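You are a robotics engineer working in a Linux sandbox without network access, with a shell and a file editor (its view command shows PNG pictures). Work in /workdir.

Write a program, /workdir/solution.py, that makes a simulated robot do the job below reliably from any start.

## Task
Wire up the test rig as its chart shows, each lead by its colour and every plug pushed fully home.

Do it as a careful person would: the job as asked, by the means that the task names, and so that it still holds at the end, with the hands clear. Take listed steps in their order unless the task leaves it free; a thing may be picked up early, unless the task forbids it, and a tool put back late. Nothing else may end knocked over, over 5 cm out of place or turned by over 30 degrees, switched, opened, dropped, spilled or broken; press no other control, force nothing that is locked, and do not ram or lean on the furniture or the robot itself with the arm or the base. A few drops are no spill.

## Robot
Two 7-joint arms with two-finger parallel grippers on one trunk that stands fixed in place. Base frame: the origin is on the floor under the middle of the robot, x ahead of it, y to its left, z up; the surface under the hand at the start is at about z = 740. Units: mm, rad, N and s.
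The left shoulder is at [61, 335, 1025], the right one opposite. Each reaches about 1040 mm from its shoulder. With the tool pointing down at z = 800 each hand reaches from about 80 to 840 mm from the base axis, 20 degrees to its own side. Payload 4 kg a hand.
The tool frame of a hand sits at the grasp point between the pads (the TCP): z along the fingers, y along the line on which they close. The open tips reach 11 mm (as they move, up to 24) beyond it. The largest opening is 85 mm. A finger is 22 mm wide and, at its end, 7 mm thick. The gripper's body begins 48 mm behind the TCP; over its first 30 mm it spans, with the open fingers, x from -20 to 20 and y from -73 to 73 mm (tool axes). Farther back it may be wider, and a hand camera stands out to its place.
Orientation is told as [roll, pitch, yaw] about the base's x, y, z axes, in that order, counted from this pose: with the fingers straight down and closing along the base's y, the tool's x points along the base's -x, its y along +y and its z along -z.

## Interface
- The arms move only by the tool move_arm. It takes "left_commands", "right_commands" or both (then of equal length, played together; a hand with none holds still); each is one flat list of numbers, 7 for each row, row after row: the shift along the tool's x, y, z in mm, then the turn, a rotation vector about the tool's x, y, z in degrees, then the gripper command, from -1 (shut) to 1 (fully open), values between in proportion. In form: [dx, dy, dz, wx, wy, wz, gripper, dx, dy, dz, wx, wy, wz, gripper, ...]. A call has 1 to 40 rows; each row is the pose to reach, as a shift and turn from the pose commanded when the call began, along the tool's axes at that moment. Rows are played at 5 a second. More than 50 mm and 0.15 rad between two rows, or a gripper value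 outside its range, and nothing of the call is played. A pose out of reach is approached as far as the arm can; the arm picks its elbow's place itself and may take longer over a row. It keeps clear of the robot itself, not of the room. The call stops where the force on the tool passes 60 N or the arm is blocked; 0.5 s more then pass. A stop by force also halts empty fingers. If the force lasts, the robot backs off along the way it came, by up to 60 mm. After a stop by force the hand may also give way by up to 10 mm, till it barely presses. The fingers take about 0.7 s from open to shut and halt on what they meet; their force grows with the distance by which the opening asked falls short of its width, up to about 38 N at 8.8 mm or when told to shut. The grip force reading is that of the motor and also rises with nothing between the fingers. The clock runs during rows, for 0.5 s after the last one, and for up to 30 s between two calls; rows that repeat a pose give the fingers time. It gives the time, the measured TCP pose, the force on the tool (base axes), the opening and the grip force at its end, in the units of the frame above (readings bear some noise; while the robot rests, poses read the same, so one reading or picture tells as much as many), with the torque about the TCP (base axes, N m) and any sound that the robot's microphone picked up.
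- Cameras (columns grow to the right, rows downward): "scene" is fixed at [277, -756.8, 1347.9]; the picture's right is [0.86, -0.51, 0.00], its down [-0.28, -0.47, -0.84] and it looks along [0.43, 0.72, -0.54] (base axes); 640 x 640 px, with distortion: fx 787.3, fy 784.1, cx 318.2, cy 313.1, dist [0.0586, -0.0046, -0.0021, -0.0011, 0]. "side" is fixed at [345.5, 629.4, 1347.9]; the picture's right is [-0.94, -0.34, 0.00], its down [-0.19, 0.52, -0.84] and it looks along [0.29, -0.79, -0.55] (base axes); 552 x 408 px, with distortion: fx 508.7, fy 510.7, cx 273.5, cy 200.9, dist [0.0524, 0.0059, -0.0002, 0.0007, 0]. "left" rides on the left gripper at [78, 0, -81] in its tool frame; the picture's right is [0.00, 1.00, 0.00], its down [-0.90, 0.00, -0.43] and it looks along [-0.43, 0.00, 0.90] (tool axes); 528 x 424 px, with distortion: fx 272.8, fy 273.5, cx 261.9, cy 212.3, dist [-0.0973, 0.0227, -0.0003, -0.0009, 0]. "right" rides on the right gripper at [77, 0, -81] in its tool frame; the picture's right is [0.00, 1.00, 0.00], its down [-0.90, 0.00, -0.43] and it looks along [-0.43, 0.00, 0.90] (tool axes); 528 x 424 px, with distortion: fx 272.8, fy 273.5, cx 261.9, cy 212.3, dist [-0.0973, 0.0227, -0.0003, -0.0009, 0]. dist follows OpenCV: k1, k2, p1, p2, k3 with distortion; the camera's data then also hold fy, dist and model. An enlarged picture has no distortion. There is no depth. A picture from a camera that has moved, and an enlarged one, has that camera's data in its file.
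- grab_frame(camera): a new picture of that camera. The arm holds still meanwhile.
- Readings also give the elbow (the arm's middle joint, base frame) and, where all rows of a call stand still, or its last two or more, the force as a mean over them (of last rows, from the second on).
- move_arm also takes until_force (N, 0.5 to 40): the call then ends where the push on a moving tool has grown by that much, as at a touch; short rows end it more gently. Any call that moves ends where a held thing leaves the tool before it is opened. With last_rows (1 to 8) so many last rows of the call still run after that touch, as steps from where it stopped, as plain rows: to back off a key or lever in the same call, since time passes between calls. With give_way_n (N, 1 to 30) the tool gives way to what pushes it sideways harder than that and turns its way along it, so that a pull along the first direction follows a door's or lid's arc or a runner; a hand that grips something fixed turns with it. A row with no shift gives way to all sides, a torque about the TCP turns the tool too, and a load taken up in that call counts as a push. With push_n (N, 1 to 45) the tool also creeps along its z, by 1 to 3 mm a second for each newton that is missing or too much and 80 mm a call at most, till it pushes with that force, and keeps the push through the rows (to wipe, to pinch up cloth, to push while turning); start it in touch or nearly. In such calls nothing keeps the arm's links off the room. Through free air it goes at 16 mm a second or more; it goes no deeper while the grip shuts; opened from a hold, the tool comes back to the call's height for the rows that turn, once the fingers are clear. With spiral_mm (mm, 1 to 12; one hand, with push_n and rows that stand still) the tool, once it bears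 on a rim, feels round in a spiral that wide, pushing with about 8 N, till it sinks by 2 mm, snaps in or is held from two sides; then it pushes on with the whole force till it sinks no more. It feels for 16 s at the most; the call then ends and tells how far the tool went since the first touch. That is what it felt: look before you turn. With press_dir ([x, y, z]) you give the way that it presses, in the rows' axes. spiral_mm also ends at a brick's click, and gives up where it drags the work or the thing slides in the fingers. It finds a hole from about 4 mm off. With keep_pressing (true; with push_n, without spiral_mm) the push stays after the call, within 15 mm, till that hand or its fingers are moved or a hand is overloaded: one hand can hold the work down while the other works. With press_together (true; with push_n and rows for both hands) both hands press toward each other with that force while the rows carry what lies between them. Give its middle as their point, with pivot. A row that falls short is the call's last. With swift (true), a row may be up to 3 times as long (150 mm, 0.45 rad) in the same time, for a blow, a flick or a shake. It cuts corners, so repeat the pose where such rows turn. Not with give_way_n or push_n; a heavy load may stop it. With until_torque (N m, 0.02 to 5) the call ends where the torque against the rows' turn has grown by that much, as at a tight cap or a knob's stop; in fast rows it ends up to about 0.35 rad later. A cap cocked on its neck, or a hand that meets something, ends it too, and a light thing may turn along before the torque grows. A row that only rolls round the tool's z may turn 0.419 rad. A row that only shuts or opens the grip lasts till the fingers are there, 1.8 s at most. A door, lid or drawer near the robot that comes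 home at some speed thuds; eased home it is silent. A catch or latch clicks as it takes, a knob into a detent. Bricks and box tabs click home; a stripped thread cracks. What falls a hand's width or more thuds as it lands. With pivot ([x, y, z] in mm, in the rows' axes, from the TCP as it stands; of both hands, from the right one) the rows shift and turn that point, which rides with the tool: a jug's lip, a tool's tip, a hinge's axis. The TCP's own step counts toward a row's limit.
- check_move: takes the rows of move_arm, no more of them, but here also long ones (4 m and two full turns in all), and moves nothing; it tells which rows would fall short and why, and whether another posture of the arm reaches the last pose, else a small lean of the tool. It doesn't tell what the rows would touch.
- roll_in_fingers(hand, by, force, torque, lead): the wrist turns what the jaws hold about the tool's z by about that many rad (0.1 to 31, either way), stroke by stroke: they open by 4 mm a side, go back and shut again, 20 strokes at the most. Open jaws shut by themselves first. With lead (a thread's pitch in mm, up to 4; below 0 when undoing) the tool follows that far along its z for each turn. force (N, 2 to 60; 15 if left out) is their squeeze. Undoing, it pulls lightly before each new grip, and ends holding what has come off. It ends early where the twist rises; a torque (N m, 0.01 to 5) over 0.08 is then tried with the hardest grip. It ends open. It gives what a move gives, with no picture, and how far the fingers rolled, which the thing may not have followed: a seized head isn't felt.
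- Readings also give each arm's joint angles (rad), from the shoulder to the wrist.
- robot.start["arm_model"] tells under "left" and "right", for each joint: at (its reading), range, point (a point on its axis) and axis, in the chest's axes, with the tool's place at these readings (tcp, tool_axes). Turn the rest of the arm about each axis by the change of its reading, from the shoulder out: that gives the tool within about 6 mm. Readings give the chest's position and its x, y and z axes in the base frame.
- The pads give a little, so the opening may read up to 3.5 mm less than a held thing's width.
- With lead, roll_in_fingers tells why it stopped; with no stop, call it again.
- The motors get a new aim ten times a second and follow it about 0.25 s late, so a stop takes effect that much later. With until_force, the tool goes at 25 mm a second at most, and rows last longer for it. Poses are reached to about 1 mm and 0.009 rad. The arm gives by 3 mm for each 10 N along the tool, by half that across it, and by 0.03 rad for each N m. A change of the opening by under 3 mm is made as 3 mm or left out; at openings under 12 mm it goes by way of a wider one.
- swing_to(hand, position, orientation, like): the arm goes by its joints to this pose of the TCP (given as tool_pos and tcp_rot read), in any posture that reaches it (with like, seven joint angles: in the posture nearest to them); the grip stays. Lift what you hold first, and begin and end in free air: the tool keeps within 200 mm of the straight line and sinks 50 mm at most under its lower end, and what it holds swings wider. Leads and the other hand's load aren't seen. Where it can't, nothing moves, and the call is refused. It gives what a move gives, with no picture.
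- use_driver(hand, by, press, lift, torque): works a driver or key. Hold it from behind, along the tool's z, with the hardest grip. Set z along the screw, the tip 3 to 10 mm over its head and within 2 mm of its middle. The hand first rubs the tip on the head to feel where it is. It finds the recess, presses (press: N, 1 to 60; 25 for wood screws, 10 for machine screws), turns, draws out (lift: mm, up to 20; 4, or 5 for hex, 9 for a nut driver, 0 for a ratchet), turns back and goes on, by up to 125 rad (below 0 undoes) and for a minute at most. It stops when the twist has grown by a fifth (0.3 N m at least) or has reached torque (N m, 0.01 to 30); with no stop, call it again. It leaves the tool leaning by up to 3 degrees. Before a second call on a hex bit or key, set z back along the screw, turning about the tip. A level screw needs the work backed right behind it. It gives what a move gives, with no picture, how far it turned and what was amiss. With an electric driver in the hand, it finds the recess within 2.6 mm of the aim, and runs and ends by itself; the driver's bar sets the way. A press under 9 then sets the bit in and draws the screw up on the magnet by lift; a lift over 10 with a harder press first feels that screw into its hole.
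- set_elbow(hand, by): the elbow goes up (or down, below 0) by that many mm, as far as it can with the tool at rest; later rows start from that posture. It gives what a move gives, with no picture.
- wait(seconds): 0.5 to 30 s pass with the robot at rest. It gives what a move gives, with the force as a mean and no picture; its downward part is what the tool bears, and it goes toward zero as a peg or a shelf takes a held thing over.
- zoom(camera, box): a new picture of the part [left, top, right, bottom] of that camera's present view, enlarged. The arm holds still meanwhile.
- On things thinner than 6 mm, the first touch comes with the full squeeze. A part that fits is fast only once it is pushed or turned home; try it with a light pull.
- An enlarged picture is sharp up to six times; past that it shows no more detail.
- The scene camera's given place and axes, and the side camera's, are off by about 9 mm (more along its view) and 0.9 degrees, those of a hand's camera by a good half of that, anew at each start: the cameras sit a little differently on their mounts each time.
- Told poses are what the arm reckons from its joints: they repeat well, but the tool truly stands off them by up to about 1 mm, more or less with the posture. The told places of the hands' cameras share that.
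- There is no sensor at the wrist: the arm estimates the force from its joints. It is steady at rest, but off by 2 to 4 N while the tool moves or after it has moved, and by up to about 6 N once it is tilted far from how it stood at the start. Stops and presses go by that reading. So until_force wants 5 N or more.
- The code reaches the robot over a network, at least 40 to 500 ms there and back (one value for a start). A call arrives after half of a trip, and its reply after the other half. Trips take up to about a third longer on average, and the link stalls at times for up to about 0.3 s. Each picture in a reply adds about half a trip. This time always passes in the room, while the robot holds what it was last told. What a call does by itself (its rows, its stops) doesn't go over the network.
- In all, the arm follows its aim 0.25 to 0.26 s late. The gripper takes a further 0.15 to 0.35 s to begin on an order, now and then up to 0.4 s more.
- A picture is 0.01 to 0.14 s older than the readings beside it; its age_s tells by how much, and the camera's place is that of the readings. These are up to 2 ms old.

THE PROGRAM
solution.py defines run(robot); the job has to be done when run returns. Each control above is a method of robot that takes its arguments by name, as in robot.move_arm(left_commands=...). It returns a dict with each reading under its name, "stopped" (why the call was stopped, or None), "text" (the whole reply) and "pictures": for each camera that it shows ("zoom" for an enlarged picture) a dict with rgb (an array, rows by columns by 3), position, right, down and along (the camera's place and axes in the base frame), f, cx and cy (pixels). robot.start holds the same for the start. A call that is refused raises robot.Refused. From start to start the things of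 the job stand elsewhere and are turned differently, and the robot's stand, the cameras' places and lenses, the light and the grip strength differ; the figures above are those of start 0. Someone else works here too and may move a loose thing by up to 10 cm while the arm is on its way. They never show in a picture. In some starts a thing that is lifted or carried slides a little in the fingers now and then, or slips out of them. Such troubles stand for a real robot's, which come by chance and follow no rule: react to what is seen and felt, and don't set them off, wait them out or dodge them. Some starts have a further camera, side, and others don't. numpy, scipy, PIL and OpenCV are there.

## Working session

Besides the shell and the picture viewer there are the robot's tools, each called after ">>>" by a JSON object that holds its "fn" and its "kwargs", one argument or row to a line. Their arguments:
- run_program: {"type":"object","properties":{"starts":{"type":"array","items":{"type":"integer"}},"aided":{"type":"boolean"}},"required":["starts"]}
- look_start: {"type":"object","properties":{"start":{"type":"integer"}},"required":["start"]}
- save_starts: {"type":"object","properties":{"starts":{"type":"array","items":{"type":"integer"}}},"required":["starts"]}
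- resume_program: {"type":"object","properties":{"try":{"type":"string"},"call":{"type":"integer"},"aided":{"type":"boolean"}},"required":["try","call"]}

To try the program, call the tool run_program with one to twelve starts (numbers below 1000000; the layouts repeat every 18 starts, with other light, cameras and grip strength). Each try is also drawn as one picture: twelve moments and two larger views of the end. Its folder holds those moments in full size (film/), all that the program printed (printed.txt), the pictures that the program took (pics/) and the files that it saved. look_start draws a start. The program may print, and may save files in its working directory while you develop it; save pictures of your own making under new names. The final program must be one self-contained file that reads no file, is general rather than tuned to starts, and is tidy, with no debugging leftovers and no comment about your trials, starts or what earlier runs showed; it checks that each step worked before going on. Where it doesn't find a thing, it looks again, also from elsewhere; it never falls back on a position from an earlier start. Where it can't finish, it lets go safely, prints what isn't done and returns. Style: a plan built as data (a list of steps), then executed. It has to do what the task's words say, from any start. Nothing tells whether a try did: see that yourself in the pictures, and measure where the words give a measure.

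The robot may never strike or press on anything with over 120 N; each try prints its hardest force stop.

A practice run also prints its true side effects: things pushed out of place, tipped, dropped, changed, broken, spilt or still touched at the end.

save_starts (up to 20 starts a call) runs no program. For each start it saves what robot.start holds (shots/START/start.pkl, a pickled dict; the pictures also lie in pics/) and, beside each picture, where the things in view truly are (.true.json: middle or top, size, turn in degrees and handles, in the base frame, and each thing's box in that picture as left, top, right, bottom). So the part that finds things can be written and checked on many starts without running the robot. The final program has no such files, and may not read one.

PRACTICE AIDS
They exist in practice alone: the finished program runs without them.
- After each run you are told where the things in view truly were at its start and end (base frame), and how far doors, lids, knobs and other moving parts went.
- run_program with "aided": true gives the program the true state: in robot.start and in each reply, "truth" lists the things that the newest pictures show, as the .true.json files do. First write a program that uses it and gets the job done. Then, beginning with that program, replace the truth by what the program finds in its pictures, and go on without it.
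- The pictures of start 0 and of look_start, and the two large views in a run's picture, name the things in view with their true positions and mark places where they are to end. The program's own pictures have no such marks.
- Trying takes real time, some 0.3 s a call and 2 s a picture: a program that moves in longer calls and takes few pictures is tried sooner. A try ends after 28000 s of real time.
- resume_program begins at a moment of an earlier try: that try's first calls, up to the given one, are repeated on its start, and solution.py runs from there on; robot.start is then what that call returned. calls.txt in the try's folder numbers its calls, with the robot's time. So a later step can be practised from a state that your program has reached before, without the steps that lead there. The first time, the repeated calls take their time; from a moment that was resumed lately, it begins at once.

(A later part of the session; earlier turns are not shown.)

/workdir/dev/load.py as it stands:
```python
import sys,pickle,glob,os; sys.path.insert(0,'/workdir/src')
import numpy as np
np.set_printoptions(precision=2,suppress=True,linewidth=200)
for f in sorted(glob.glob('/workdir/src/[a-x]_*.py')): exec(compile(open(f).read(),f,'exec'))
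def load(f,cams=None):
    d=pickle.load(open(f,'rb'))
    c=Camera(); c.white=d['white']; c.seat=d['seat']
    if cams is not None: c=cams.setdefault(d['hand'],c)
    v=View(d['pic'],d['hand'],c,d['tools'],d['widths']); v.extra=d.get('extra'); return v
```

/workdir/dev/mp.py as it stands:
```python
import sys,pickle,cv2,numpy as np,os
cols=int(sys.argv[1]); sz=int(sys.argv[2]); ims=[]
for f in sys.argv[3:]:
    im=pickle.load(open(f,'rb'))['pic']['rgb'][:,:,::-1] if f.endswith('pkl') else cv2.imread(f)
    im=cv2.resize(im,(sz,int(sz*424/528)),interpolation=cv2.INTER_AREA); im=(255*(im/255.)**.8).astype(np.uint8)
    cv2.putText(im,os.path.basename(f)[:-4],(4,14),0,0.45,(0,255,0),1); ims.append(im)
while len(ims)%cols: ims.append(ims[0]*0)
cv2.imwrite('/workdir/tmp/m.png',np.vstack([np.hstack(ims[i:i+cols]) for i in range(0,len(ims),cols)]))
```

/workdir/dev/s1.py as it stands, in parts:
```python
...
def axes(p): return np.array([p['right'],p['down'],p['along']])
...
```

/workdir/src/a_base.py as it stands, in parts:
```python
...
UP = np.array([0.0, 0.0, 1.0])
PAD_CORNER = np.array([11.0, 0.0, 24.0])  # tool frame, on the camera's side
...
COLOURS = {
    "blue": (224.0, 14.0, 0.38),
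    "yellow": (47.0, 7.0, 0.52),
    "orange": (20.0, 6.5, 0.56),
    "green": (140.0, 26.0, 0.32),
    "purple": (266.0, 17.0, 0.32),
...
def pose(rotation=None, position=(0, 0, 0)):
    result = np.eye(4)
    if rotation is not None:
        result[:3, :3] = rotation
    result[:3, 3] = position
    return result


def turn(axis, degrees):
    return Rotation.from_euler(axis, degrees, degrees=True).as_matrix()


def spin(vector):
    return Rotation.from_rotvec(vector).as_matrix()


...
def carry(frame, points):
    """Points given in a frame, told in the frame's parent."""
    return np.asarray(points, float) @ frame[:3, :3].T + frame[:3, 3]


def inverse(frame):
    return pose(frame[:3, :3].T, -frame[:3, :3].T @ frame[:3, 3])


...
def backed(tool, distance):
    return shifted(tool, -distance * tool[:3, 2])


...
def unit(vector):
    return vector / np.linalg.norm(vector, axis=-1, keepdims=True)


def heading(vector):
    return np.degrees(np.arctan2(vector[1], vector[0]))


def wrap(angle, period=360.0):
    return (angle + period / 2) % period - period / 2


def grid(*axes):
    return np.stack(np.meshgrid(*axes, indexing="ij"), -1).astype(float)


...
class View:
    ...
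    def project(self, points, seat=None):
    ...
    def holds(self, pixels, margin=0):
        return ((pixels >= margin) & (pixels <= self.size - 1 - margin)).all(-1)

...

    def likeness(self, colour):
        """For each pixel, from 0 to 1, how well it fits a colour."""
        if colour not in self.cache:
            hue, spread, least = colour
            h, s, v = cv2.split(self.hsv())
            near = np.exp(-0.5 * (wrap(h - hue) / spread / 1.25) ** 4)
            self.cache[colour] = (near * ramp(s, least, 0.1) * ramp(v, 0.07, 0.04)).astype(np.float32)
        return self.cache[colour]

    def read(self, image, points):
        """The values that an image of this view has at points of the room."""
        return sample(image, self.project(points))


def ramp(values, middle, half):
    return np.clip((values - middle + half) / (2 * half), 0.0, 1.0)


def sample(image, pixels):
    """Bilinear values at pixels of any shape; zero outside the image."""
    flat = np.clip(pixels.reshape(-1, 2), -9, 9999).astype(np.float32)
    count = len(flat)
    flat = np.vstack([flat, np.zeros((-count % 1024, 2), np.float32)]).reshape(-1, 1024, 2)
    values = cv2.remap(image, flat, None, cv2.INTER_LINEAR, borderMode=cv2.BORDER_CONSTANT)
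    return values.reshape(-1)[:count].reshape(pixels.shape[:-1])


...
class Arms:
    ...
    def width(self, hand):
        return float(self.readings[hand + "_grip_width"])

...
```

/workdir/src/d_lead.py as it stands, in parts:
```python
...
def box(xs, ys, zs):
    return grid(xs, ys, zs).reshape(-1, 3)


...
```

```bash
cd /workdir; ls runs runs/010_start0 runs/010_start14 shots | head -220; cat runs/010_start0/printed.txt | head -120
```

```text
runs:
002_start0
003_start0
004_start0
005_start0
006_start0
007_start0
008_start0
009_start1
009_start12
009_start13
009_start14
009_start16
009_start7
010_start0
010_start14
011_start0

runs/010_start0:
001_blue_lead_right.pkl
002_blue_apex_right.pkl
003_blue_hang_right.pkl
004_blue_hang_left.pkl
005_blue_near_left.pkl
006_blue_held_left.pkl
007_blue_hang2_right.pkl
008_blue_hang2_left.pkl
009_blue_near2_right.pkl
010_blue_showleft_left.pkl
011_blue_showright_left.pkl
012_blue_showleft_right.pkl
013_blue_showright_right.pkl
014_blue_hoverright_left.pkl
015_blue_hoverright_right.pkl
016_blue_hoverleft_left.pkl
017_blue_hoverleft_right.pkl
018_blue_done_left.pkl
019_blue_done_right.pkl
020_yellow_lead_right.pkl
021_yellow_apex_right.pkl
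022_yellow_hang_right.pkl
023_yellow_hang_left.pkl
024_yellow_near_left.pkl
025_yellow_held_left.pkl
026_yellow_hang2_right.pkl
027_yellow_hang2_left.pkl
028_yellow_near2_right.pkl
029_yellow_showleft_left.pkl
030_yellow_showright_left.pkl
031_yellow_showleft_right.pkl
032_yellow_showright_right.pkl
033_yellow_hoverright_left.pkl
034_yellow_hoverright_right.pkl
035_yellow_hoverleft_left.pkl
036_yellow_hoverleft_right.pkl
037_yellow_done_left.pkl
038_yellow_done_right.pkl
039_green_lead_left.pkl
040_green_apex_left.pkl
041_green_hang_left.pkl
042_green_hang_right.pkl
043_green_near_right.pkl
044_green_held_right.pkl
045_green_var_left.pkl
046_green_var_left.pkl
047_green_var_left.pkl
048_green_var_left.pkl
049_green_var_left.pkl
050_green_var_left.pkl
051_green_var_left.pkl
052_green_var_left.pkl
053_purple_lead_left.pkl
054_purple_apex_left.pkl
055_purple_hang_left.pkl
056_purple_hang_right.pkl
057_purple_near_right.pkl
058_purple_held_right.pkl
059_purple_var_left.pkl
060_purple_var_left.pkl
061_purple_var_left.pkl
062_purple_var_left.pkl
063_purple_var_left.pkl
064_purple_var_left.pkl
065_purple_var_left.pkl
066_purple_var_left.pkl
c_left.pkl
c_right.pkl
calls.txt
film
film.png
pics
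printed.txt
s0_left.pkl
s0_right.pkl
s1_left.pkl
s1_right.pkl
s2_left.pkl
s2_right.pkl
s3_left.pkl
s3_right.pkl
solution.py
w_left.pkl
w_right.pkl

runs/010_start14:
001_blue_lead_right.pkl
002_blue_apex_right.pkl
003_blue_hang_right.pkl
004_blue_hang_left.pkl
005_blue_near_left.pkl
006_blue_held_left.pkl
007_blue_hang2_right.pkl
008_blue_hang2_left.pkl
009_blue_near2_right.pkl
010_blue_showleft_left.pkl
011_blue_showright_left.pkl
012_blue_showleft_right.pkl
013_blue_showright_right.pkl
014_blue_hoverright_left.pkl
015_blue_hoverright_right.pkl
016_blue_hoverleft_left.pkl
017_blue_hoverleft_right.pkl
018_blue_done_left.pkl
019_blue_done_right.pkl
020_yellow_lead_right.pkl
021_yellow_apex_right.pkl
022_yellow_hang_right.pkl
023_yellow_hang_left.pkl
024_yellow_near_left.pkl
025_yellow_held_left.pkl
026_yellow_hang2_right.pkl
027_yellow_hang2_left.pkl
028_yellow_near2_right.pkl
029_yellow_showleft_left.pkl
030_yellow_showright_left.pkl
031_yellow_showleft_right.pkl
032_yellow_showright_right.pkl
033_yellow_hoverright_left.pkl
034_yellow_hoverright_right.pkl
035_yellow_hoverleft_left.pkl
036_yellow_hoverleft_right.pkl
037_yellow_done_left.pkl
038_yellow_done_right.pkl
039_green_lead_left.pkl
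040_green_apex_left.pkl
041_green_hang_left.pkl
042_green_hang_right.pkl
043_green_near_right.pkl
044_green_held_right.pkl
045_green_var_left.pkl
046_green_var_left.pkl
047_green_var_left.pkl
048_green_var_left.pkl
049_green_var_left.pkl
050_green_var_left.pkl
051_green_var_left.pkl
052_green_var_left.pkl
053_purple_lead_left.pkl
054_purple_apex_left.pkl
055_purple_hang_left.pkl
056_purple_hang_right.pkl
057_purple_near_right.pkl
058_purple_held_right.pkl
059_purple_var_left.pkl
060_purple_var_left.pkl
061_purple_var_left.pkl
062_purple_var_left.pkl
063_purple_var_left.pkl
064_purple_var_left.pkl
065_purple_var_left.pkl
066_purple_var_left.pkl
c_left.pkl
c_right.pkl
calls.txt
film
film.png
pics
printed.txt
s0_left.pkl
s0_right.pkl
s1_left.pkl
s1_right.pkl
s2_left.pkl
s2_right.pkl
s3_left.pkl
s3_right.pkl
solution.py
w_left.pkl
w_right.pkl

shots:
0
1
10
11
12
13
14
15
16
17
2
3
4
5
6
7
8
9
blue len 296 [ 782.  -401.1  740. ] -28.70979430261069 18.3
  touch [ 779.4 -400.1  740.1] w 3.5
  hang [(array([ 469., -120.,  898.]), 46.0, 10), (array([496., -86., 885.]), 47.0, 6)] [494.8 -75.3 890. ] 32.8
  w 9.9
  held [(array([ 461., -110.,  897.]), 46.0, 6), (array([490., -80., 885.]), 46.0, 3)]
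  hang2 [(array([ 461., -110.,  830.]), 45.0, 13), (array([490., -80., 885.]), 46.0, 3)] [ 464.2 -117.8  819.5]
  w 3.2
  show [(array([488., -19., 895.]), 46.0, 3), (array([ 509., -111.,  889.]), 94.0, 16)] 51.2
  hover right [ 0.2  0.6 23.2] (115.0, 16)
      [ 0.4  0.3 -2.3] [ 1.   0.8 -0.9] 
      [-0.1 -0.3 -3.5] [0.9 0.6 1.3] 
      [-0.2  0.3 -5. ] [-0.1  0.6  4.6] 
      [ 0.4 -0.3 -5.8] [-0.5  1.   7.5] 
      [ 0.   1.1 -5.6] [-2.4  0.7 11.8] 
      [-0.1  0.  -6.1] [-3.3  0.6 15.3] 
      [ 0.1  0.1 -6.3] [-3.9 -0.3 20. ] 
      [ 0.2 -0.2 -6.4] [-4.4 -1.3 23. ] 
      [ 0.6 -0.3 -6.4] [-5.4 -1.6 27. ] 
      [-0.7 -0.8 -6.9] [-8.1 -4.4 31. ] 
  TROUBLE over2 the left hand fell short of its aim [] {'left': np.float64(0.0), 'right': np.float64(0.0)} [('left', array([-5.1, -5.7, -9.5]))]
  hover left [ 5.2  5.3 33. ] (66.0, 4)
      [ 0.4 -0.5 -1.1] [ 1.3  9.4 12.3] 
      [ 0.  -0.1 -4. ] [-0.5 10.3 12.4] 
      [-0.6 -0.1 -6.4] [-0.3 10.2 13.3] 
      [ 0.  -0.5 -8.6] [-1.3 10.9 13.6] 
      [ -5.2  -4.5 -20.3] [-4.7  2.9  5.6] 
      [ -1.9  -3.3 -20.9] [-7.1  1.   7.1] 
      [ -1.6  -3.1 -21.2] [-7.9 -1.8  9.2] 
      [ -0.9  -3.  -21.6] [-10.6  -2.   12.7] 
      [ -0.8  -2.5 -21.6] [-10.   -3.9  14.6] 
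      [ -0.4  -2.6 -21.7] [-12.8  -4.6  17.5] 
      [ -0.4  -2.4 -21.6] [-14.3  -6.5  20. ] 
      [ -0.4  -2.2 -21.6] [-14.1  -8.6  20.9] 
      [ -0.3  -2.2 -21.7] [-14.9  -9.3  23.2] 
      [ -0.8  -2.3 -21.9] [-5.5 -0.7  0.1] 
      [ -0.9  -2.5 -22.1] [-6.9 -1.6  3.6] 
      [ -0.8  -2.5 -22.1] [-9.1 -2.7  6.5] 
  end [(array([ 691., -136.,  768.]), 76.0, 33), (array([693., -95., 799.]), 69.0, 1)] {'left': array([692.8, -95.3, 789. ]), 'right': array([ 692.8, -184.6,  818.8])} 93.2
  TROUBLE away the right hand fell short of its aim ['stops so far: 1'] {'left': np.float64(2.0), 'right': np.float64(0.0)} [('left', array([-1.5, -0.9,  1. ])), ('right', array([ 0. , -3. , -5.3]))]
yellow len 316 [ 648.7 -437.7  740. ] -22.769220064789522 98.7
  touch [ 645.8 -436.3  740. ] w 3.2
  hang [(array([ 455., -109.,  895.]), 44.0, 5), (array([483., -81., 884.]), 44.0, 5)] [494.8 -75.3 890. ] 113.2
  w 10.4
  held [(array([ 458., -113.,  895.]), 44.0, 5), (array([488., -84., 883.]), 45.0, 2)]
  hang2 [(array([ 455., -115.,  824.]), 43.0, 14), (array([488., -84., 883.]), 45.0, 2)] [ 451.2 -112.8  818.5]
  w 0.0
  show [(array([499., -28., 895.]), 45.0, 2), (array([470., -62., 831.]), 43.0, 14)] 132.3
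  hover right [-72.8 113.6   6.2] (40.0, 11)
      [-0.1  0.3 -3.3] [ 2.1  1.  -1.7] 
      [ 0.9 -0.2 -6.6] [ 3.1  1.9 -2.6] 
      [-0.2  0.3 -8.8] [ 2.6  1.5 -3. ] 
      [ -0.2   0.2 -12.3] [ 2.9  1.6 -3.3] 
      [ -0.5   0.4 -15.2] [ 2.6  1.6 -3.2] 
      [  1.3  -0.9 -18.5] [ 2.3  1.7 -3.9] 
      [ -0.7   0.6 -22.2] [ 3.1  2.1 -3.5] 
      [  0.2  -0.5 -23.8] [ 3.1  1.3 -3.2] 
      [ -0.5   0.1 -26.7] [ 3.6  2.7 -2.3] 
      [  0.4   0.1 -29.9] [ 2.8  2.  -2.1] 
      [  0.3   0.  -32.8] [ 2.6  2.  -2.1] 
      [ -0.6  -0.2 -36.2] [ 0.8  0.5 -3.2] 
      [  0.1  -0.4 -38.9] [ 1.8  1.4 -2.7] 
      [ -0.1   1.3 -42. ] [ 2.2  1.2 -1. ] 
      [  0.1  -0.9 -45. ] [ 1.5  1.8 -2.4] 
      [ -0.2   0.  -47.9] [ 1.5  2.7 -2.5] 
  hover left [ 1.2  0.3 23. ] (64.0, 2)
      [ 0.   0.1 -2.9] [-5.  -1.3  1.4] 
      [ 0.   0.1 -2.9] [-7.9  0.6  5.8] 
      [ 0.5  0.1 -4.5] [-8.  -1.   6.6] 
      [ 0.5 -0.3 -6.8] [-5.7 -0.4  5.1] 
      [ 0.5  0.2 -8.7] [-5.5  0.5  8.5] 
      [ 0.4  0.2 -9.2] [-6.4  0.9 11.2] 
      [ 0.6 -0.1 -9.9] [-5.7  0.9 13. ] 
      [  0.9  -0.4 -10.4] [-6.5  2.  15.6] 
      [  1.2  -0.6 -14.9] [-3.  -0.7 12.3] heard: snap
  end [(array([ 633., -121.,  770.]), 44.0, 13), (array([665., -95., 794.]), 64.0, 1)] {'left': array([664.8, -95.3, 789. ]), 'right': array([ 664.8, -184.6,  818.8])} 172.4
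green len 277 [724.2 280.5 740. ] -14.355670552779372 176.8
  touch [721.6 281.5 739.8] w 0.8
  hang [(array([470., -49., 897.]), -36.0, 3), (array([497., -70., 896.]), -44.0, 3)] [494.8 -75.3 890. ] 190.4
  w 10.9
  held [(array([468., -51., 897.]), -36.0, 1), (array([495., -73., 896.]), -45.0, 1)]
  var 0 0 [(array([  -4.4,   29. , -150. ]), -83, 8), (array([-2.2, -0. , -2. ]), -90, 1)]
  var 0 25 [(array([  -5.1,   19.8, -144. ]), -82, 7), (array([-1.5,  0.7, -1. ]), -90, 25)]
  var 0 -25 [(array([  -4.4,   24.7, -170. ]), -84, 9), (array([-1.5, -0.7, -2. ]), -90, 25)]
  var -20 0 [(array([   1.3,   24.7, -158. ]), -91, 8), (array([-2.2, -0. , -1. ]), -90, 18)]
  var -40 0 [(array([   4.1,   24.7, -162. ]), -86, 8), (array([-2.2, -0. , -1. ]), -90, 38)]
  var 0 0 [(array([  -2.2,   22.6, -157. ]), -84, 8), (array([-1.5, -0.7, -2. ]), -90, 1)]
  var 15 0 [(array([  -7.2,   23.3, -159. ]), -80, 8), (array([-0.8, -0. , -2. ]), -90, 16)]
  var 0 0 [(array([  -5.1,   22.6, -157. ]), -83, 8), (array([-1.5, -0.7, -1. ]), -90, 1)]
  TROUBLE drop stopped in row 6 (right hand): the force on the tool passed its limit at 60 N (the readings are from after the stop) (hand on the other arm); the commanded pose is now the measured one ['right hand out of reach, approached as far as the arm can: row 6 (row 6: the arm would meet the other arm; short by 25.0 mm and 0.0 rad)', 'stops so far: 2, the hardest at 60 N', 'stopped in row 6 (right hand): the force on the tool passed its limit at 60 N (the readings are from after the stop) (hand on the other arm); the commanded pose is now the measured one'] {'left': np.float64(47.9), 'right': np.float64(0.0)} [('right', array([ -47.5,   82.2, -115. ]))]
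  TROUBLE home the left hand fell short of its aim ['stops so far: 2, the hardest at 60 N'] {'left': np.float64(0.0), 'right': np.float64(1.8)} [('left', array([  4.6, -33.7,  11.6])), ('right', array([ 0.7,  0.5, -1.6]))]
purple len 283 [439.3 183.6 740. ] 32.15660692642564 236.9
  touch [436.2 181.6 740.1] w 0.8
  hang [(array([470., -74., 895.]), -12.0, 3), (array([494., -83., 892.]), -36.0, 3)] [494.8 -75.3 890. ] 251.3
  w 11.2
  held [(array([472., -68., 895.]), -9.0, 0), (array([499., -78., 892.]), -43.0, 2)]
  var 0 0 [(array([   4.1,   14.8, -176. ]), -65, 7), (array([ 9.1,  1.4, -1. ]), -88, 2)]
  var 0 25 [(array([   3.4,   22.6, -162. ]), -69, 7), (array([ 9.8,  2.1, -1. ]), -88, 27)]
  var 0 -25 [(array([   3.4,   26.9, -187. ]), -70, 7), (array([ 9.1, -0. , -1. ]), -88, 23)]
  var -20 0 [(array([   4.8,   25.5, -179. ]), -76, 6), (array([ 8.4,  0.7, -4. ]), -89, 19)]
  var -40 0 [(array([   4.8,   25.5, -179. ]), -76, 6), (array([ 6.2,  1.4, -7. ]), -90, 39)]
  var 0 0 [(array([   4.1,   24.7, -176. ]), -69, 6), (array([ 9.8,  0.7, -1. ]), -89, 2)]
  var 15 0 [(array([   4.1,   23.3, -176. ]), -70, 7), (array([9.8, 0.7, 2. ]), -88, 16)]
  var 0 0 [(array([   3.4,   24. , -176. ]), -69, 7), (array([ 9.8,  0.7, -1. ]), -89, 2)]
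```

View /workdir/start0/pics/000_scene.png

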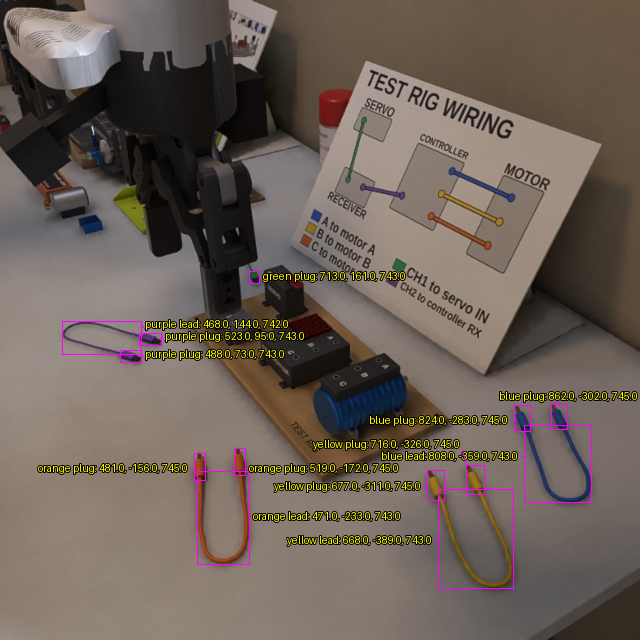

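```bash
cd /workdir; python3 dev/mp.py 4 400 runs/010_start0/00[2-9]*.pkl runs/010_start0/01[0-7]*.pkl; cp tmp/m.png tmp/m1.png; python3 dev/mp.py 4 400 runs/010_start14/04[0-8]*.pkl runs/010_start14/05[4-9]*.pkl runs/010_start14/060*.pkl; cp tmp/m.png tmp/m2.png
```

```text
(no output)
```

View /workdir/tmp/m1.png

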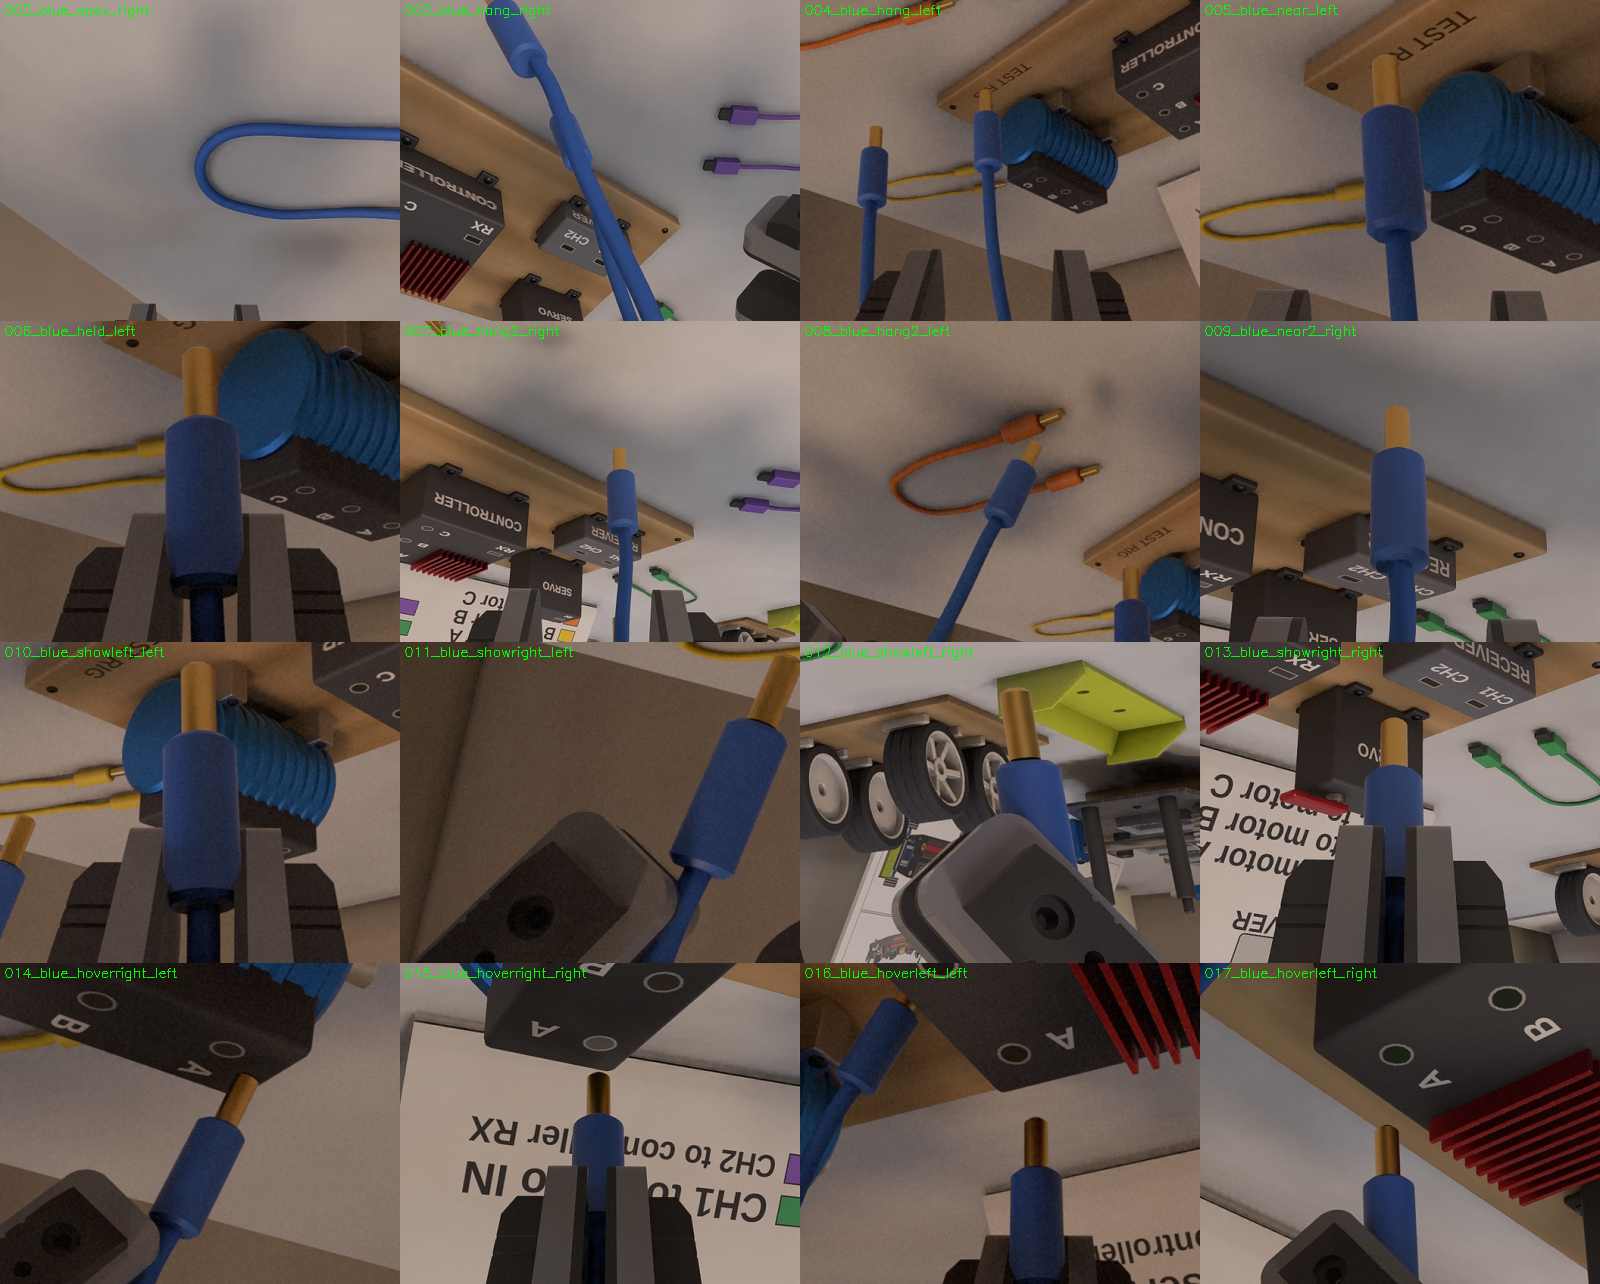

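View /workdir/tmp/m2.png

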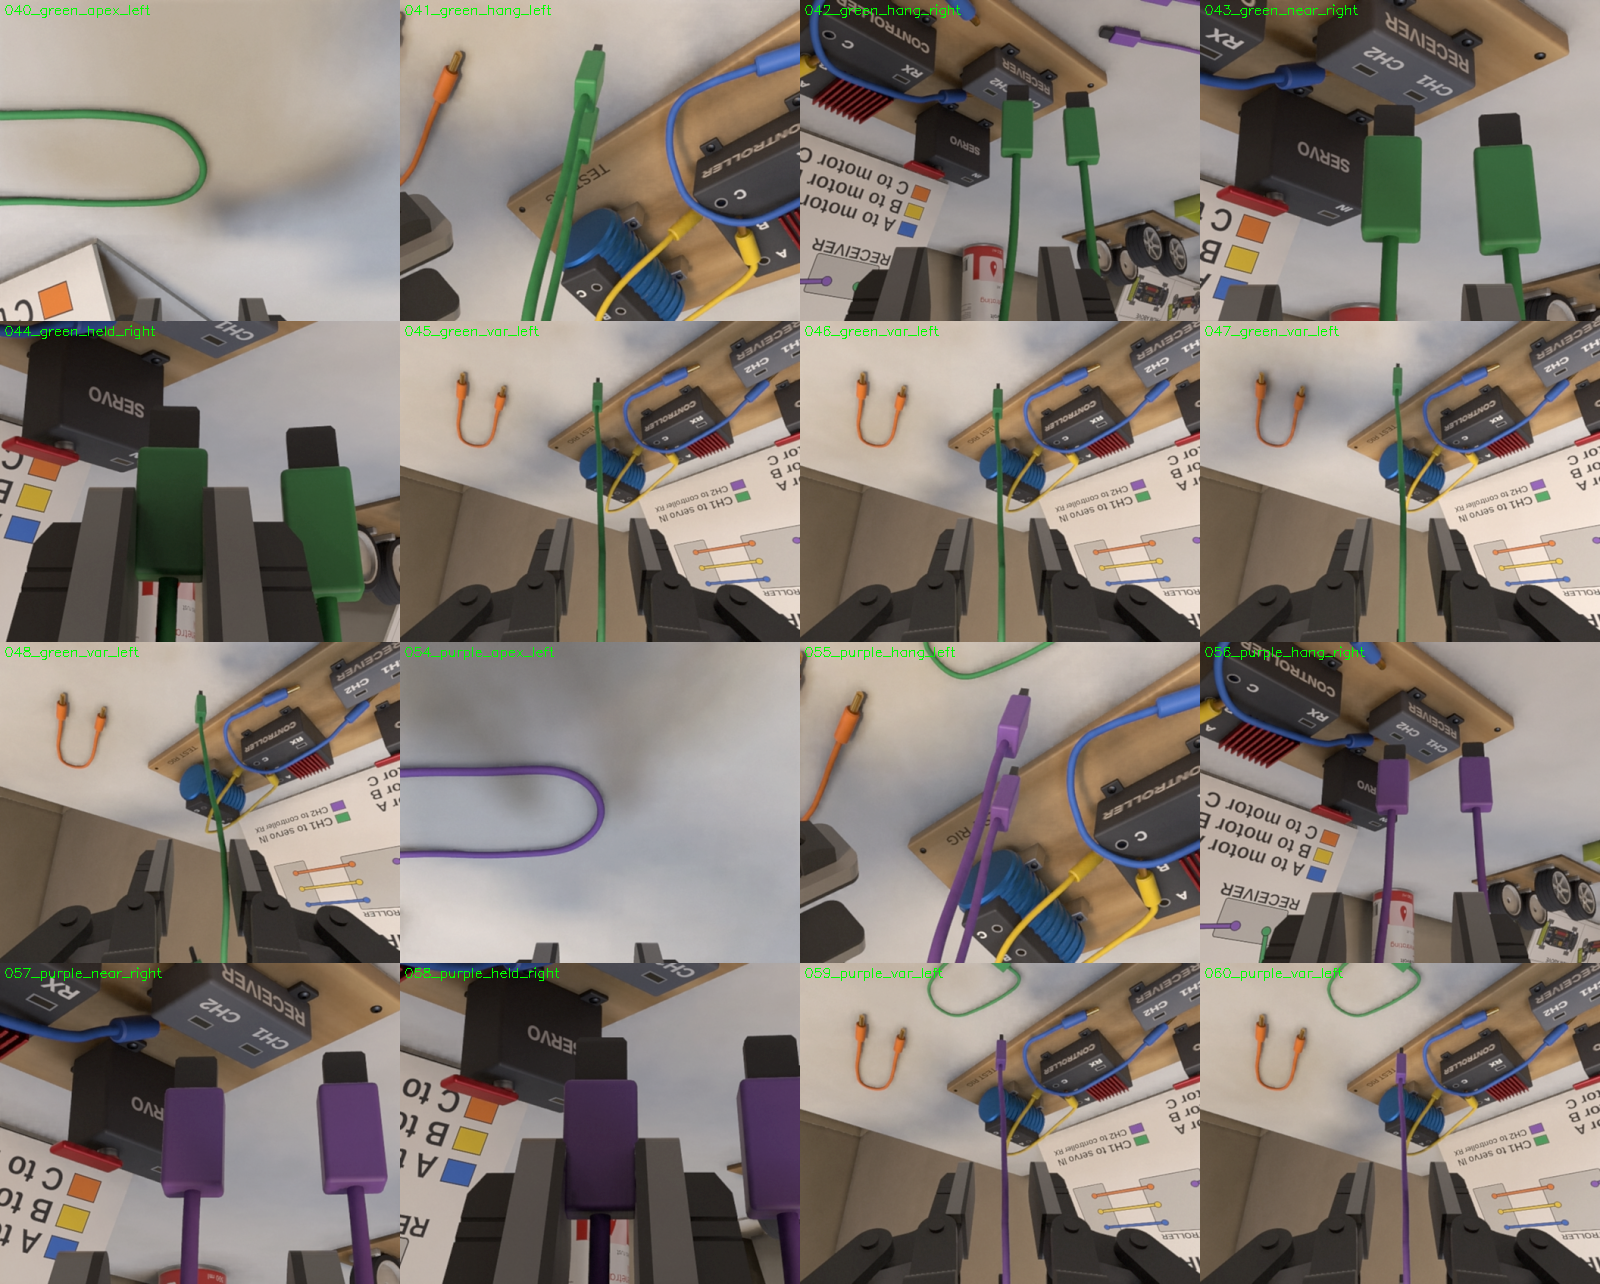

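```bash
cd /workdir; python3 - <<'E'
import re
s=open('src/a_base.py').read()
s=s.replace("""    return values.reshape(-1)[:count].reshape(pixels.shape[:-1])
""","""    return values.reshape(-1, *image.shape[2:])[:count].reshape(pixels.shape[:-1] + image.shape[2:])
""")
open('src/a_base.py','w').write(s)
E
cat > src/e_plug.py <<'E'
# --------------------------------------------------------------------------
# Finding and measuring a plug
# --------------------------------------------------------------------------

def solid(halves, corner, low, high, chamfer):
    """Corner points of a bar with a rounded outline and chamfered ends."""
    angles = np.radians(np.arange(5, 360, 10))
    ring = np.c_[np.cos(angles), np.sin(angles)]
    core = np.sign(ring) * np.subtract(halves, corner)
    levels = ((chamfer, low), (0, low + chamfer), (0, high - chamfer), (chamfer, high))
    return np.vstack([np.c_[core + ring * (corner - cut), np.full(len(ring), z)] for cut, z in levels])


class Kind:
    """A kind of plug. Its frame lies in the body's front, z toward the cord, y across the width."""

    def __init__(self, flat, halves, corner, length, nose_halves, nose, cord):
        self.flat, self.width, self.length, self.nose, self.cord = flat, 2 * halves[1], length, nose, cord
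        self.tip = np.array([0.0, 0.0, -nose])
        self.body = solid(halves, corner, 0.0, length, 0.5)
        self.pin = solid(nose_halves, min(nose_halves), -nose, 0.5, 0.3)


ROUND = Kind(False, (5.0, 5.0), 5.0, 24.0, (2.4, 2.4), 13.0, 2.5)
FLAT = Kind(True, (3.5, 5.5), 0.8, 19.5, (1.5, 4.0), 8.5, 1.5)


def upright(yaw, axis=UP):
    """A plug's rotation: z along an axis, x as near to a heading as that allows."""
    y = unit(np.cross(axis, turn("z", yaw)[:, 0]))
    return np.stack([np.cross(y, unit(axis)), y, unit(axis)], 1)


def hidden(view, points, margin=0.8):
    """Which points a finger of either hand hides."""
    result = np.zeros(points.shape[:-1], bool)
    for hand, tool in view.tools.items():
        gap, back = view.widths[hand] / 2, inverse(tool)
        eye = carry(back, view.eye)
        rays = carry(back, points) - eye + 1e-9
        for low, high in (((-11, gap, -48), (11, gap + 7.5, 24)), ((-8, gap + 7, -48), (8, gap + 16, 13))):
            for side in ([1, 1, 1], [1, -1, 1]):
                first = (np.subtract(low, margin) * side - eye) / rays
                second = (np.add(high, margin) * side - eye) / rays
                enter, leave = np.minimum(first, second).max(-1), np.maximum(first, second).min(-1)
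                result |= (enter < leave) & (enter < 1) & (leave > 0)
    return result


def plug_scores(view, colour, kind, places, axis):
    """From 0 to 1, how much a view looks like a plug with its cord at each place."""
    middle = places.mean(0)
    sight = unit(middle - view.eye)
    across, half = unit(np.cross(axis, sight)), kind.width / 2
    bulge = 0.8 * half * min(abs(sight @ axis) / np.linalg.norm(np.cross(axis, sight)), 2.0)
    image = cv2.GaussianBlur(view.likeness(COLOURS[colour]), (0, 0), 0.7 * view.scale(middle))

    def mean(sides, heights):
        spots = grid(sides, heights).reshape(-1, 2) @ np.array([across, axis])
        return view.read(image, places[:, None] + spots).mean(1)

    along = np.linspace(2.5 - bulge, kind.length - 2.5 + bulge, 4)
    inside = np.minimum(mean([-0.65 * half], along), mean([0.65 * half], along))
    beside = mean([-half - 2.2, half + 2.2], along[:3])
    ends = mean([-0.8 * half, 0.8 * half], [-3 - bulge, kind.length + 3.5 + bulge])
    return inside * (1 - 0.6 * beside) * (1 - 0.8 * ends)


def search_plugs(views, colour, kind, guess, reach):
    """Rough poses of the plugs that hang about as guessed, within reach along the guess's axes."""
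    places = carry(guess, box(*[np.arange(-half, half + 1, 2.5) for half in reach]))
    scores = np.ones(len(places))
    for view in views:
        scores = scores * plug_scores(view, colour, kind, places, guess[:3, 2]) ** (1 / len(views))
        places, scores = places[scores > 0.3], scores[scores > 0.3]
        if not len(places):
            break
    found = []
    while len(places) and len(found) < 4:
        found.append(pose(guess[:3, :3], places[scores.argmax()]))
        apart = np.linalg.norm(places - found[-1][:3, 3], axis=1) > 14
        places, scores = places[apart], scores[apart]
    return found


def outline(view, plug, shape):
    """Points of a solid's outline in the plug's frame, their pixels and outward normals."""
    corners = view.project(carry(plug, shape))
    order = cv2.convexHull(corners.astype(np.float32), returnPoints=False)[:, 0]
    order = np.r_[order, order[0]]
    run = np.r_[0, np.cumsum(np.linalg.norm(np.diff(corners[order], axis=0), axis=1))]
    points = np.stack([np.interp(np.linspace(0, run[-1], 90, endpoint=False), run, c) for c in shape[order].T], 1)
    pixels = view.project(carry(plug, points))
    normals = unit((np.roll(pixels, -1, 0) - np.roll(pixels, 1, 0))[:, ::-1] * [1, -1] + 1e-9)
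    return points, pixels, normals * np.sign(((pixels - pixels.mean(0)) * normals).sum())


def plug_edges(view, colour, kind, plug, reach):
    """For each point of the body's outline that is in sight: the edge found near it, and its worth."""
    points, pixels, normals = outline(view, plug, kind.body)
    scale = view.scale(plug[:3, 3])
    root = view.project(carry(plug, box([0], [0], kind.length + np.arange(0, 10))))
    by_cord = np.linalg.norm(pixels[:, None] - root, axis=-1).min(1) < (kind.cord + 1.0) * scale
    keep = view.holds(pixels, 3) & ~by_cord & ~hidden(view, carry(plug, points))
    points, pixels, normals = points[keep], pixels[keep], normals[keep]
    steps = np.linspace(-reach, reach, 41)

    def profile(image, shift):
        return sample(image, pixels[:, None] + normals[:, None] * ((steps + shift) * scale)[:, None])

    if not len(points):
        return points, pixels, normals, np.zeros(0)
    near, far = max(reach / 20, 1.0 / scale), max(0.5, 2.5 / scale, reach / 4)
    change = np.linalg.norm(profile(view.tone(), near) - profile(view.tone(), -near), axis=-1)
    likeness = view.likeness(COLOURS[colour])
    worth = profile(likeness, -far) * (1 - 0.7 * profile(likeness, far))
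    scores = np.sqrt(change) * worth * np.exp(-0.5 * (steps / reach) ** 2)
    best = scores.argmax(1)
    weights = change ** 2 * (np.abs(steps - steps[best, None]) <= 1.5 * near) + 1e-12 * (steps == steps[best, None])
    offsets = (weights * steps).sum(1) / weights.sum(1)
    rows = np.arange(len(best))
    worth = worth[rows, best] * ramp(change[rows, best], 0.03, 0.02)
    return points, pixels + normals * (offsets * scale)[:, None], normals, worth


def fit_plug(views, colour, kind, plug, prior=None, reaches=(4.0, 3.0, 2.0, 1.2, 0.8)):
    """Fit a plug's pose to its outline. Returns the pose and the least share of the outline that agrees.

    A prior gives further misses for a pose, in units of their spread.
    """
    for reach in reaches:
        found = [plug_edges(view, colour, kind, plug, reach) for view in views]

        def moved(x):
            return plug @ pose(spin(x[3:] / 20), x[:3])

        def misses(x):
            return [((view.project(carry(moved(x), points)) - edges) * normals).sum(1) / view.scale(plug[:3, 3])
                    for view, (points, edges, normals, _) in zip(views, found)]

        def costs(x):
            edges = np.concatenate(misses(x)) / (0.15 * reach)
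            edges = np.concatenate([part[3] for part in found]) * edges / np.sqrt(1 + 0.3 * edges ** 2)
            return np.r_[0.5 * edges, x / 4, prior(moved(x)) if prior else []]

        x = least_squares(costs, np.zeros(6), method="lm", max_nfev=60).x
        shares = [((np.abs(miss) < 0.35) & (part[3] > 0.25)).sum() / max(len(miss), 12)
                  for miss, part in zip(misses(x), found)]
        plug = moved(x)
    return plug, min(shares)


E
python3 - <<'E'
s=open('/workdir/src/a_base.py').read()
s=s.replace('''    def likeness(self, colour):
''','''    def tone(self):
        """The colours on a scale where dark and light edges count about alike."""
        if "tone" not in self.cache:
            smooth = cv2.GaussianBlur(self.rgb.astype(np.float32), (0, 0), 0.9)
            self.cache["tone"] = np.sqrt((smooth + 6) / self.camera.white)
        return self.cache["tone"]

    def likeness(self, colour):
''')
open('/workdir/src/a_base.py','w').write(s)
E
cat > dev/t_plug.py <<'E'
from load import *
import time
def draw(v,plugs,kind,colour,name):
    im=(255*(v.rgb[:,:,::-1]/255.)**.7).astype(np.uint8).copy()
    for p in plugs:
        for sh in (kind.body,kind.pin):
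            pts,px,n=outline(v,p,sh); hid=hidden(v,carry(p,pts))
            for q,h in zip(px,hid): cv2.circle(im,(int(q[0]*16),int(q[1]*16)),12,(0,0,255) if h else (255,255,255),-1,cv2.LINE_AA,4)
        pts,e,n,w=plug_edges(v,colour,kind,p,0.8)
        for q,ww in zip(e,w):
            if ww>0.25: cv2.circle(im,(int(q[0]*16),int(q[1]*16)),12,(0,255,255),-1,cv2.LINE_AA,4)
    cv2.imwrite(name,im); return name
if __name__=='__main__':
  outs=[]
  for run in ('010_start0','010_start14'):
    fs=sorted(glob.glob('/workdir/runs/%s/0*.pkl'%run))
    for i,f in enumerate(fs):
        if '_near' not in f: continue
        hand=f[:-4].split('_')[-1]
        prev=[g for g in fs[i-2:i] if g.endswith(hand+'.pkl')][0]
        vs=[load(prev),load(f)]; c=vs[1].extra['colour']; kind=FLAT if c in('green','purple') else ROUND
        tool=vs[1].tools[hand]; corner=carry(backed(tool,-40),PAD_CORNER); yaw=heading(-tool[:3,0])
        t=time.time(); guess=pose(upright(yaw),corner+[5,-7,-3])
        cands=search_plugs(vs,c,kind,guess,(35,45,25)); t1=time.time()-t
        fits=[fit_plug(vs,c,kind,p) for p in cands]
        print(run,os.path.basename(f),'%.2f %.2f'%(t1,time.time()-t-t1))
        for p0,(p,q) in zip(cands,fits):
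            cen=carry(p,[0,0,5.5]); tr=min(vs[1].extra['truth'],key=lambda t:np.linalg.norm(t[0]-cen))
            print('   q %.2f'%q,'coarse',turn('z',-yaw)@(p0[:3,3]-p[:3,3]),'err',turn('z',-yaw)@(cen-tr[0]),'tilt %.0f/%d'%(np.degrees(np.arccos(p[2,2])),tr[2]),'yaw %.0f/%d'%(wrap(heading(p[:3,0])-yaw,180),wrap(tr[1]-yaw+90,180)))
        for k,v in enumerate(vs): outs.append(draw(v,[p for p,q in fits if q>0.5],kind,c,'/workdir/tmp/p_%s_%02d_%d.png'%(run,i,k)))
  os.system('python3 /workdir/dev/mp.py 6 330 '+' '.join(outs))
E
cd dev; python3 t_plug.py
```

```text
010_start0 005_blue_near_left.pkl 0.10 0.44
   q 0.24 coarse [-8.34  0.71  3.89] err [21.52  1.04 -8.69] tilt 11/5 yaw -6/0
   q 0.25 coarse [12.62 -1.64 -7.53] err [23.09  0.9  -9.79] tilt 12/5 yaw -0/0
   q 0.23 coarse [-5.46  0.74  0.25] err [-8.85  3.59  7.43] tilt 11/5 yaw -2/0
   q 0.37 coarse [-0.46 -0.97 -1.23] err [ 42.97  42.37 -15.99] tilt 5/5 yaw 0/0
010_start0 009_blue_near2_right.pkl 0.08 0.61
   q 0.81 coarse [ 8.8   0.46 -5.89] err [-0.51 -0.44  0.56] tilt 15/13 yaw -3/89
   q 0.84 coarse [ 21.15   0.47 -13.29] err [-0.34 -0.43  0.46] tilt 15/13 yaw -3/89
   q 0.81 coarse [-6.23  0.46  1.63] err [-0.47 -0.44  0.54] tilt 15/13 yaw -3/89
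   q 0.80 coarse [-18.64   0.47  11.57] err [-0.57 -0.44  0.59] tilt 16/13 yaw -13/89
010_start0 024_yellow_near_left.pkl 0.07 0.31
   q 0.69 coarse [12.28 -0.33 -8.86] err [-6.96  0.58  2.66] tilt 6/5 yaw -17/-1
   q 0.78 coarse [-8.57  2.1   2.88] err [-7.89  0.64  3.43] tilt 5/5 yaw 13/-1
   q 0.63 coarse [ 23.71  -0.34 -12.34] err [-4.1   0.59  3.54] tilt 13/5 yaw -7/-1
   q 0.56 coarse [ 26.13  -2.11 -18.42] err [ 0.31 -0.11 -3.06] tilt 20/5 yaw -5/-1
010_start0 028_yellow_near2_right.pkl 0.07 0.48
   q 0.97 coarse [ 9.29  0.7  -6.85] err [-2.02 -0.83  1.23] tilt 18/14 yaw 1/87
   q 0.99 coarse [ 24.28   0.7  -14.33] err [-2.01 -0.83  1.22] tilt 18/14 yaw 1/87
   q 0.97 coarse [-3.22  0.7   0.66] err [-2.01 -0.83  1.23] tilt 18/14 yaw 1/87
   q 0.97 coarse [-17.99   0.69  10.53] err [-2.23 -0.82  1.36] tilt 18/14 yaw 6/87
010_start0 043_green_near_right.pkl 0.06 0.30
   q 0.67 coarse [ 8.95  1.31 -4.3 ] err [ 9.75  1.21 -5.07] tilt 6/1 yaw 10/9
   q 0.81 coarse [ 7.73 -0.99 -4.52] err [ 2.75 -0.26 -0.4 ] tilt 10/1 yaw 0/0
   q 0.81 coarse [ 22.72  -0.99 -12.01] err [ 2.76 -0.26 -0.41] tilt 10/1 yaw 0/0
   q 0.81 coarse [-8.38 -1.04  4.8 ] err [ 5.97 -0.21 -2.26] tilt 12/1 yaw 6/0
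010_start0 057_purple_near_right.pkl 0.07 0.51
   q 0.40 coarse [ 9.45  1.52 -6.54] err [-15.76  -3.87   7.48] tilt 16/1 yaw 8/34
   q 0.39 coarse [-9.85 -0.95  1.05] err [-16.25  -3.89   7.44] tilt 13/1 yaw 8/34
   q 0.41 coarse [ 21.83   4.   -14.06] err [-15.67  -3.86   7.49] tilt 16/1 yaw 8/34
   q 0.35 coarse [ 9.21  0.17 -6.51] err [-23.07  -2.25  10.64] tilt 3/1 yaw -19/8
010_start14 005_blue_near_left.pkl 0.06 0.44
   q 0.46 coarse [10.01  0.97 -1.45] err [19.16  0.24 -1.62] tilt 2/23 yaw -5/0
   q 0.37 coarse [1.24 0.7  1.5 ] err [10.17  0.4   2.93] tilt 1/23 yaw -5/0
   q 0.33 coarse [-1.47  1.55 -1.04] err [-18.32  22.53 -19.7 ] tilt 14/23 yaw 4/0
   q 0.35 coarse [-8.49  0.67  3.86] err [4.71 0.41 5.56] tilt 3/23 yaw 2/0
010_start14 009_blue_near2_right.pkl 0.06 0.39
   q 0.90 coarse [ 1.54  0.65 -2.57] err [-2.06 -0.41  1.66] tilt 13/7 yaw 2/82
   q 0.88 coarse [ 14.03   0.64 -10.06] err [-2.05 -0.4   1.66] tilt 13/7 yaw 2/82
   q 0.91 coarse [-10.96   0.63   4.94] err [-2.06 -0.4   1.66] tilt 13/7 yaw 2/82
   q 0.90 coarse [ 29.01   3.13 -15.04] err [-2.03 -0.4   1.64] tilt 13/7 yaw 2/82
010_start14 024_yellow_near_left.pkl 0.08 0.30
   q 0.68 coarse [ 2.81  1.78 -2.13] err [-12.17   0.07   7.42] tilt 13/12 yaw -3/9
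   q 0.29 coarse [-0.65  1.34  1.19] err [-10.17   2.17  19.03] tilt 16/12 yaw 34/9
   q 0.72 coarse [  9.76   2.38 -10.23] err [-10.27  -0.47   5.5 ] tilt 14/12 yaw -2/9
010_start14 028_yellow_near2_right.pkl 0.06 0.00
010_start14 043_green_near_right.pkl 0.06 0.36
   q 0.21 coarse [12.32  1.92 -6.31] err [-3.67 -0.06  2.04] tilt 1/2 yaw 9/4
   q 0.48 coarse [ 1.59  0.95 -1.31] err [-7.99 -1.53  4.54] tilt 2/2 yaw -4/4
   q 0.77 coarse [ 20.24   1.03 -12.62] err [-6.44 -0.69  2.76] tilt 10/2 yaw 3/1
   q 0.80 coarse [ 3.22 -1.09 -3.19] err [-12.57  -1.04   5.69] tilt 17/2 yaw 7/1
010_start14 057_purple_near_right.pkl 0.06 0.33
   q 0.08 coarse [ 4.77  0.46 -2.34] err [ 6.54  2.39 -2.09] tilt 9/1 yaw 1/2
   q 0.42 coarse [ 6.36  0.95 -0.54] err [ 20.89   4.54 -11.63] tilt 19/1 yaw -20/2
   q 0.51 coarse [ 4.62 -1.26 -1.39] err [ 19.06  -1.08 -10.5 ] tilt 5/1 yaw 7/4
   q 0.07 coarse [ 6.21 -2.09 -2.65] err [ 5.33 -0.22 -1.78] tilt 8/1 yaw 5/4
```

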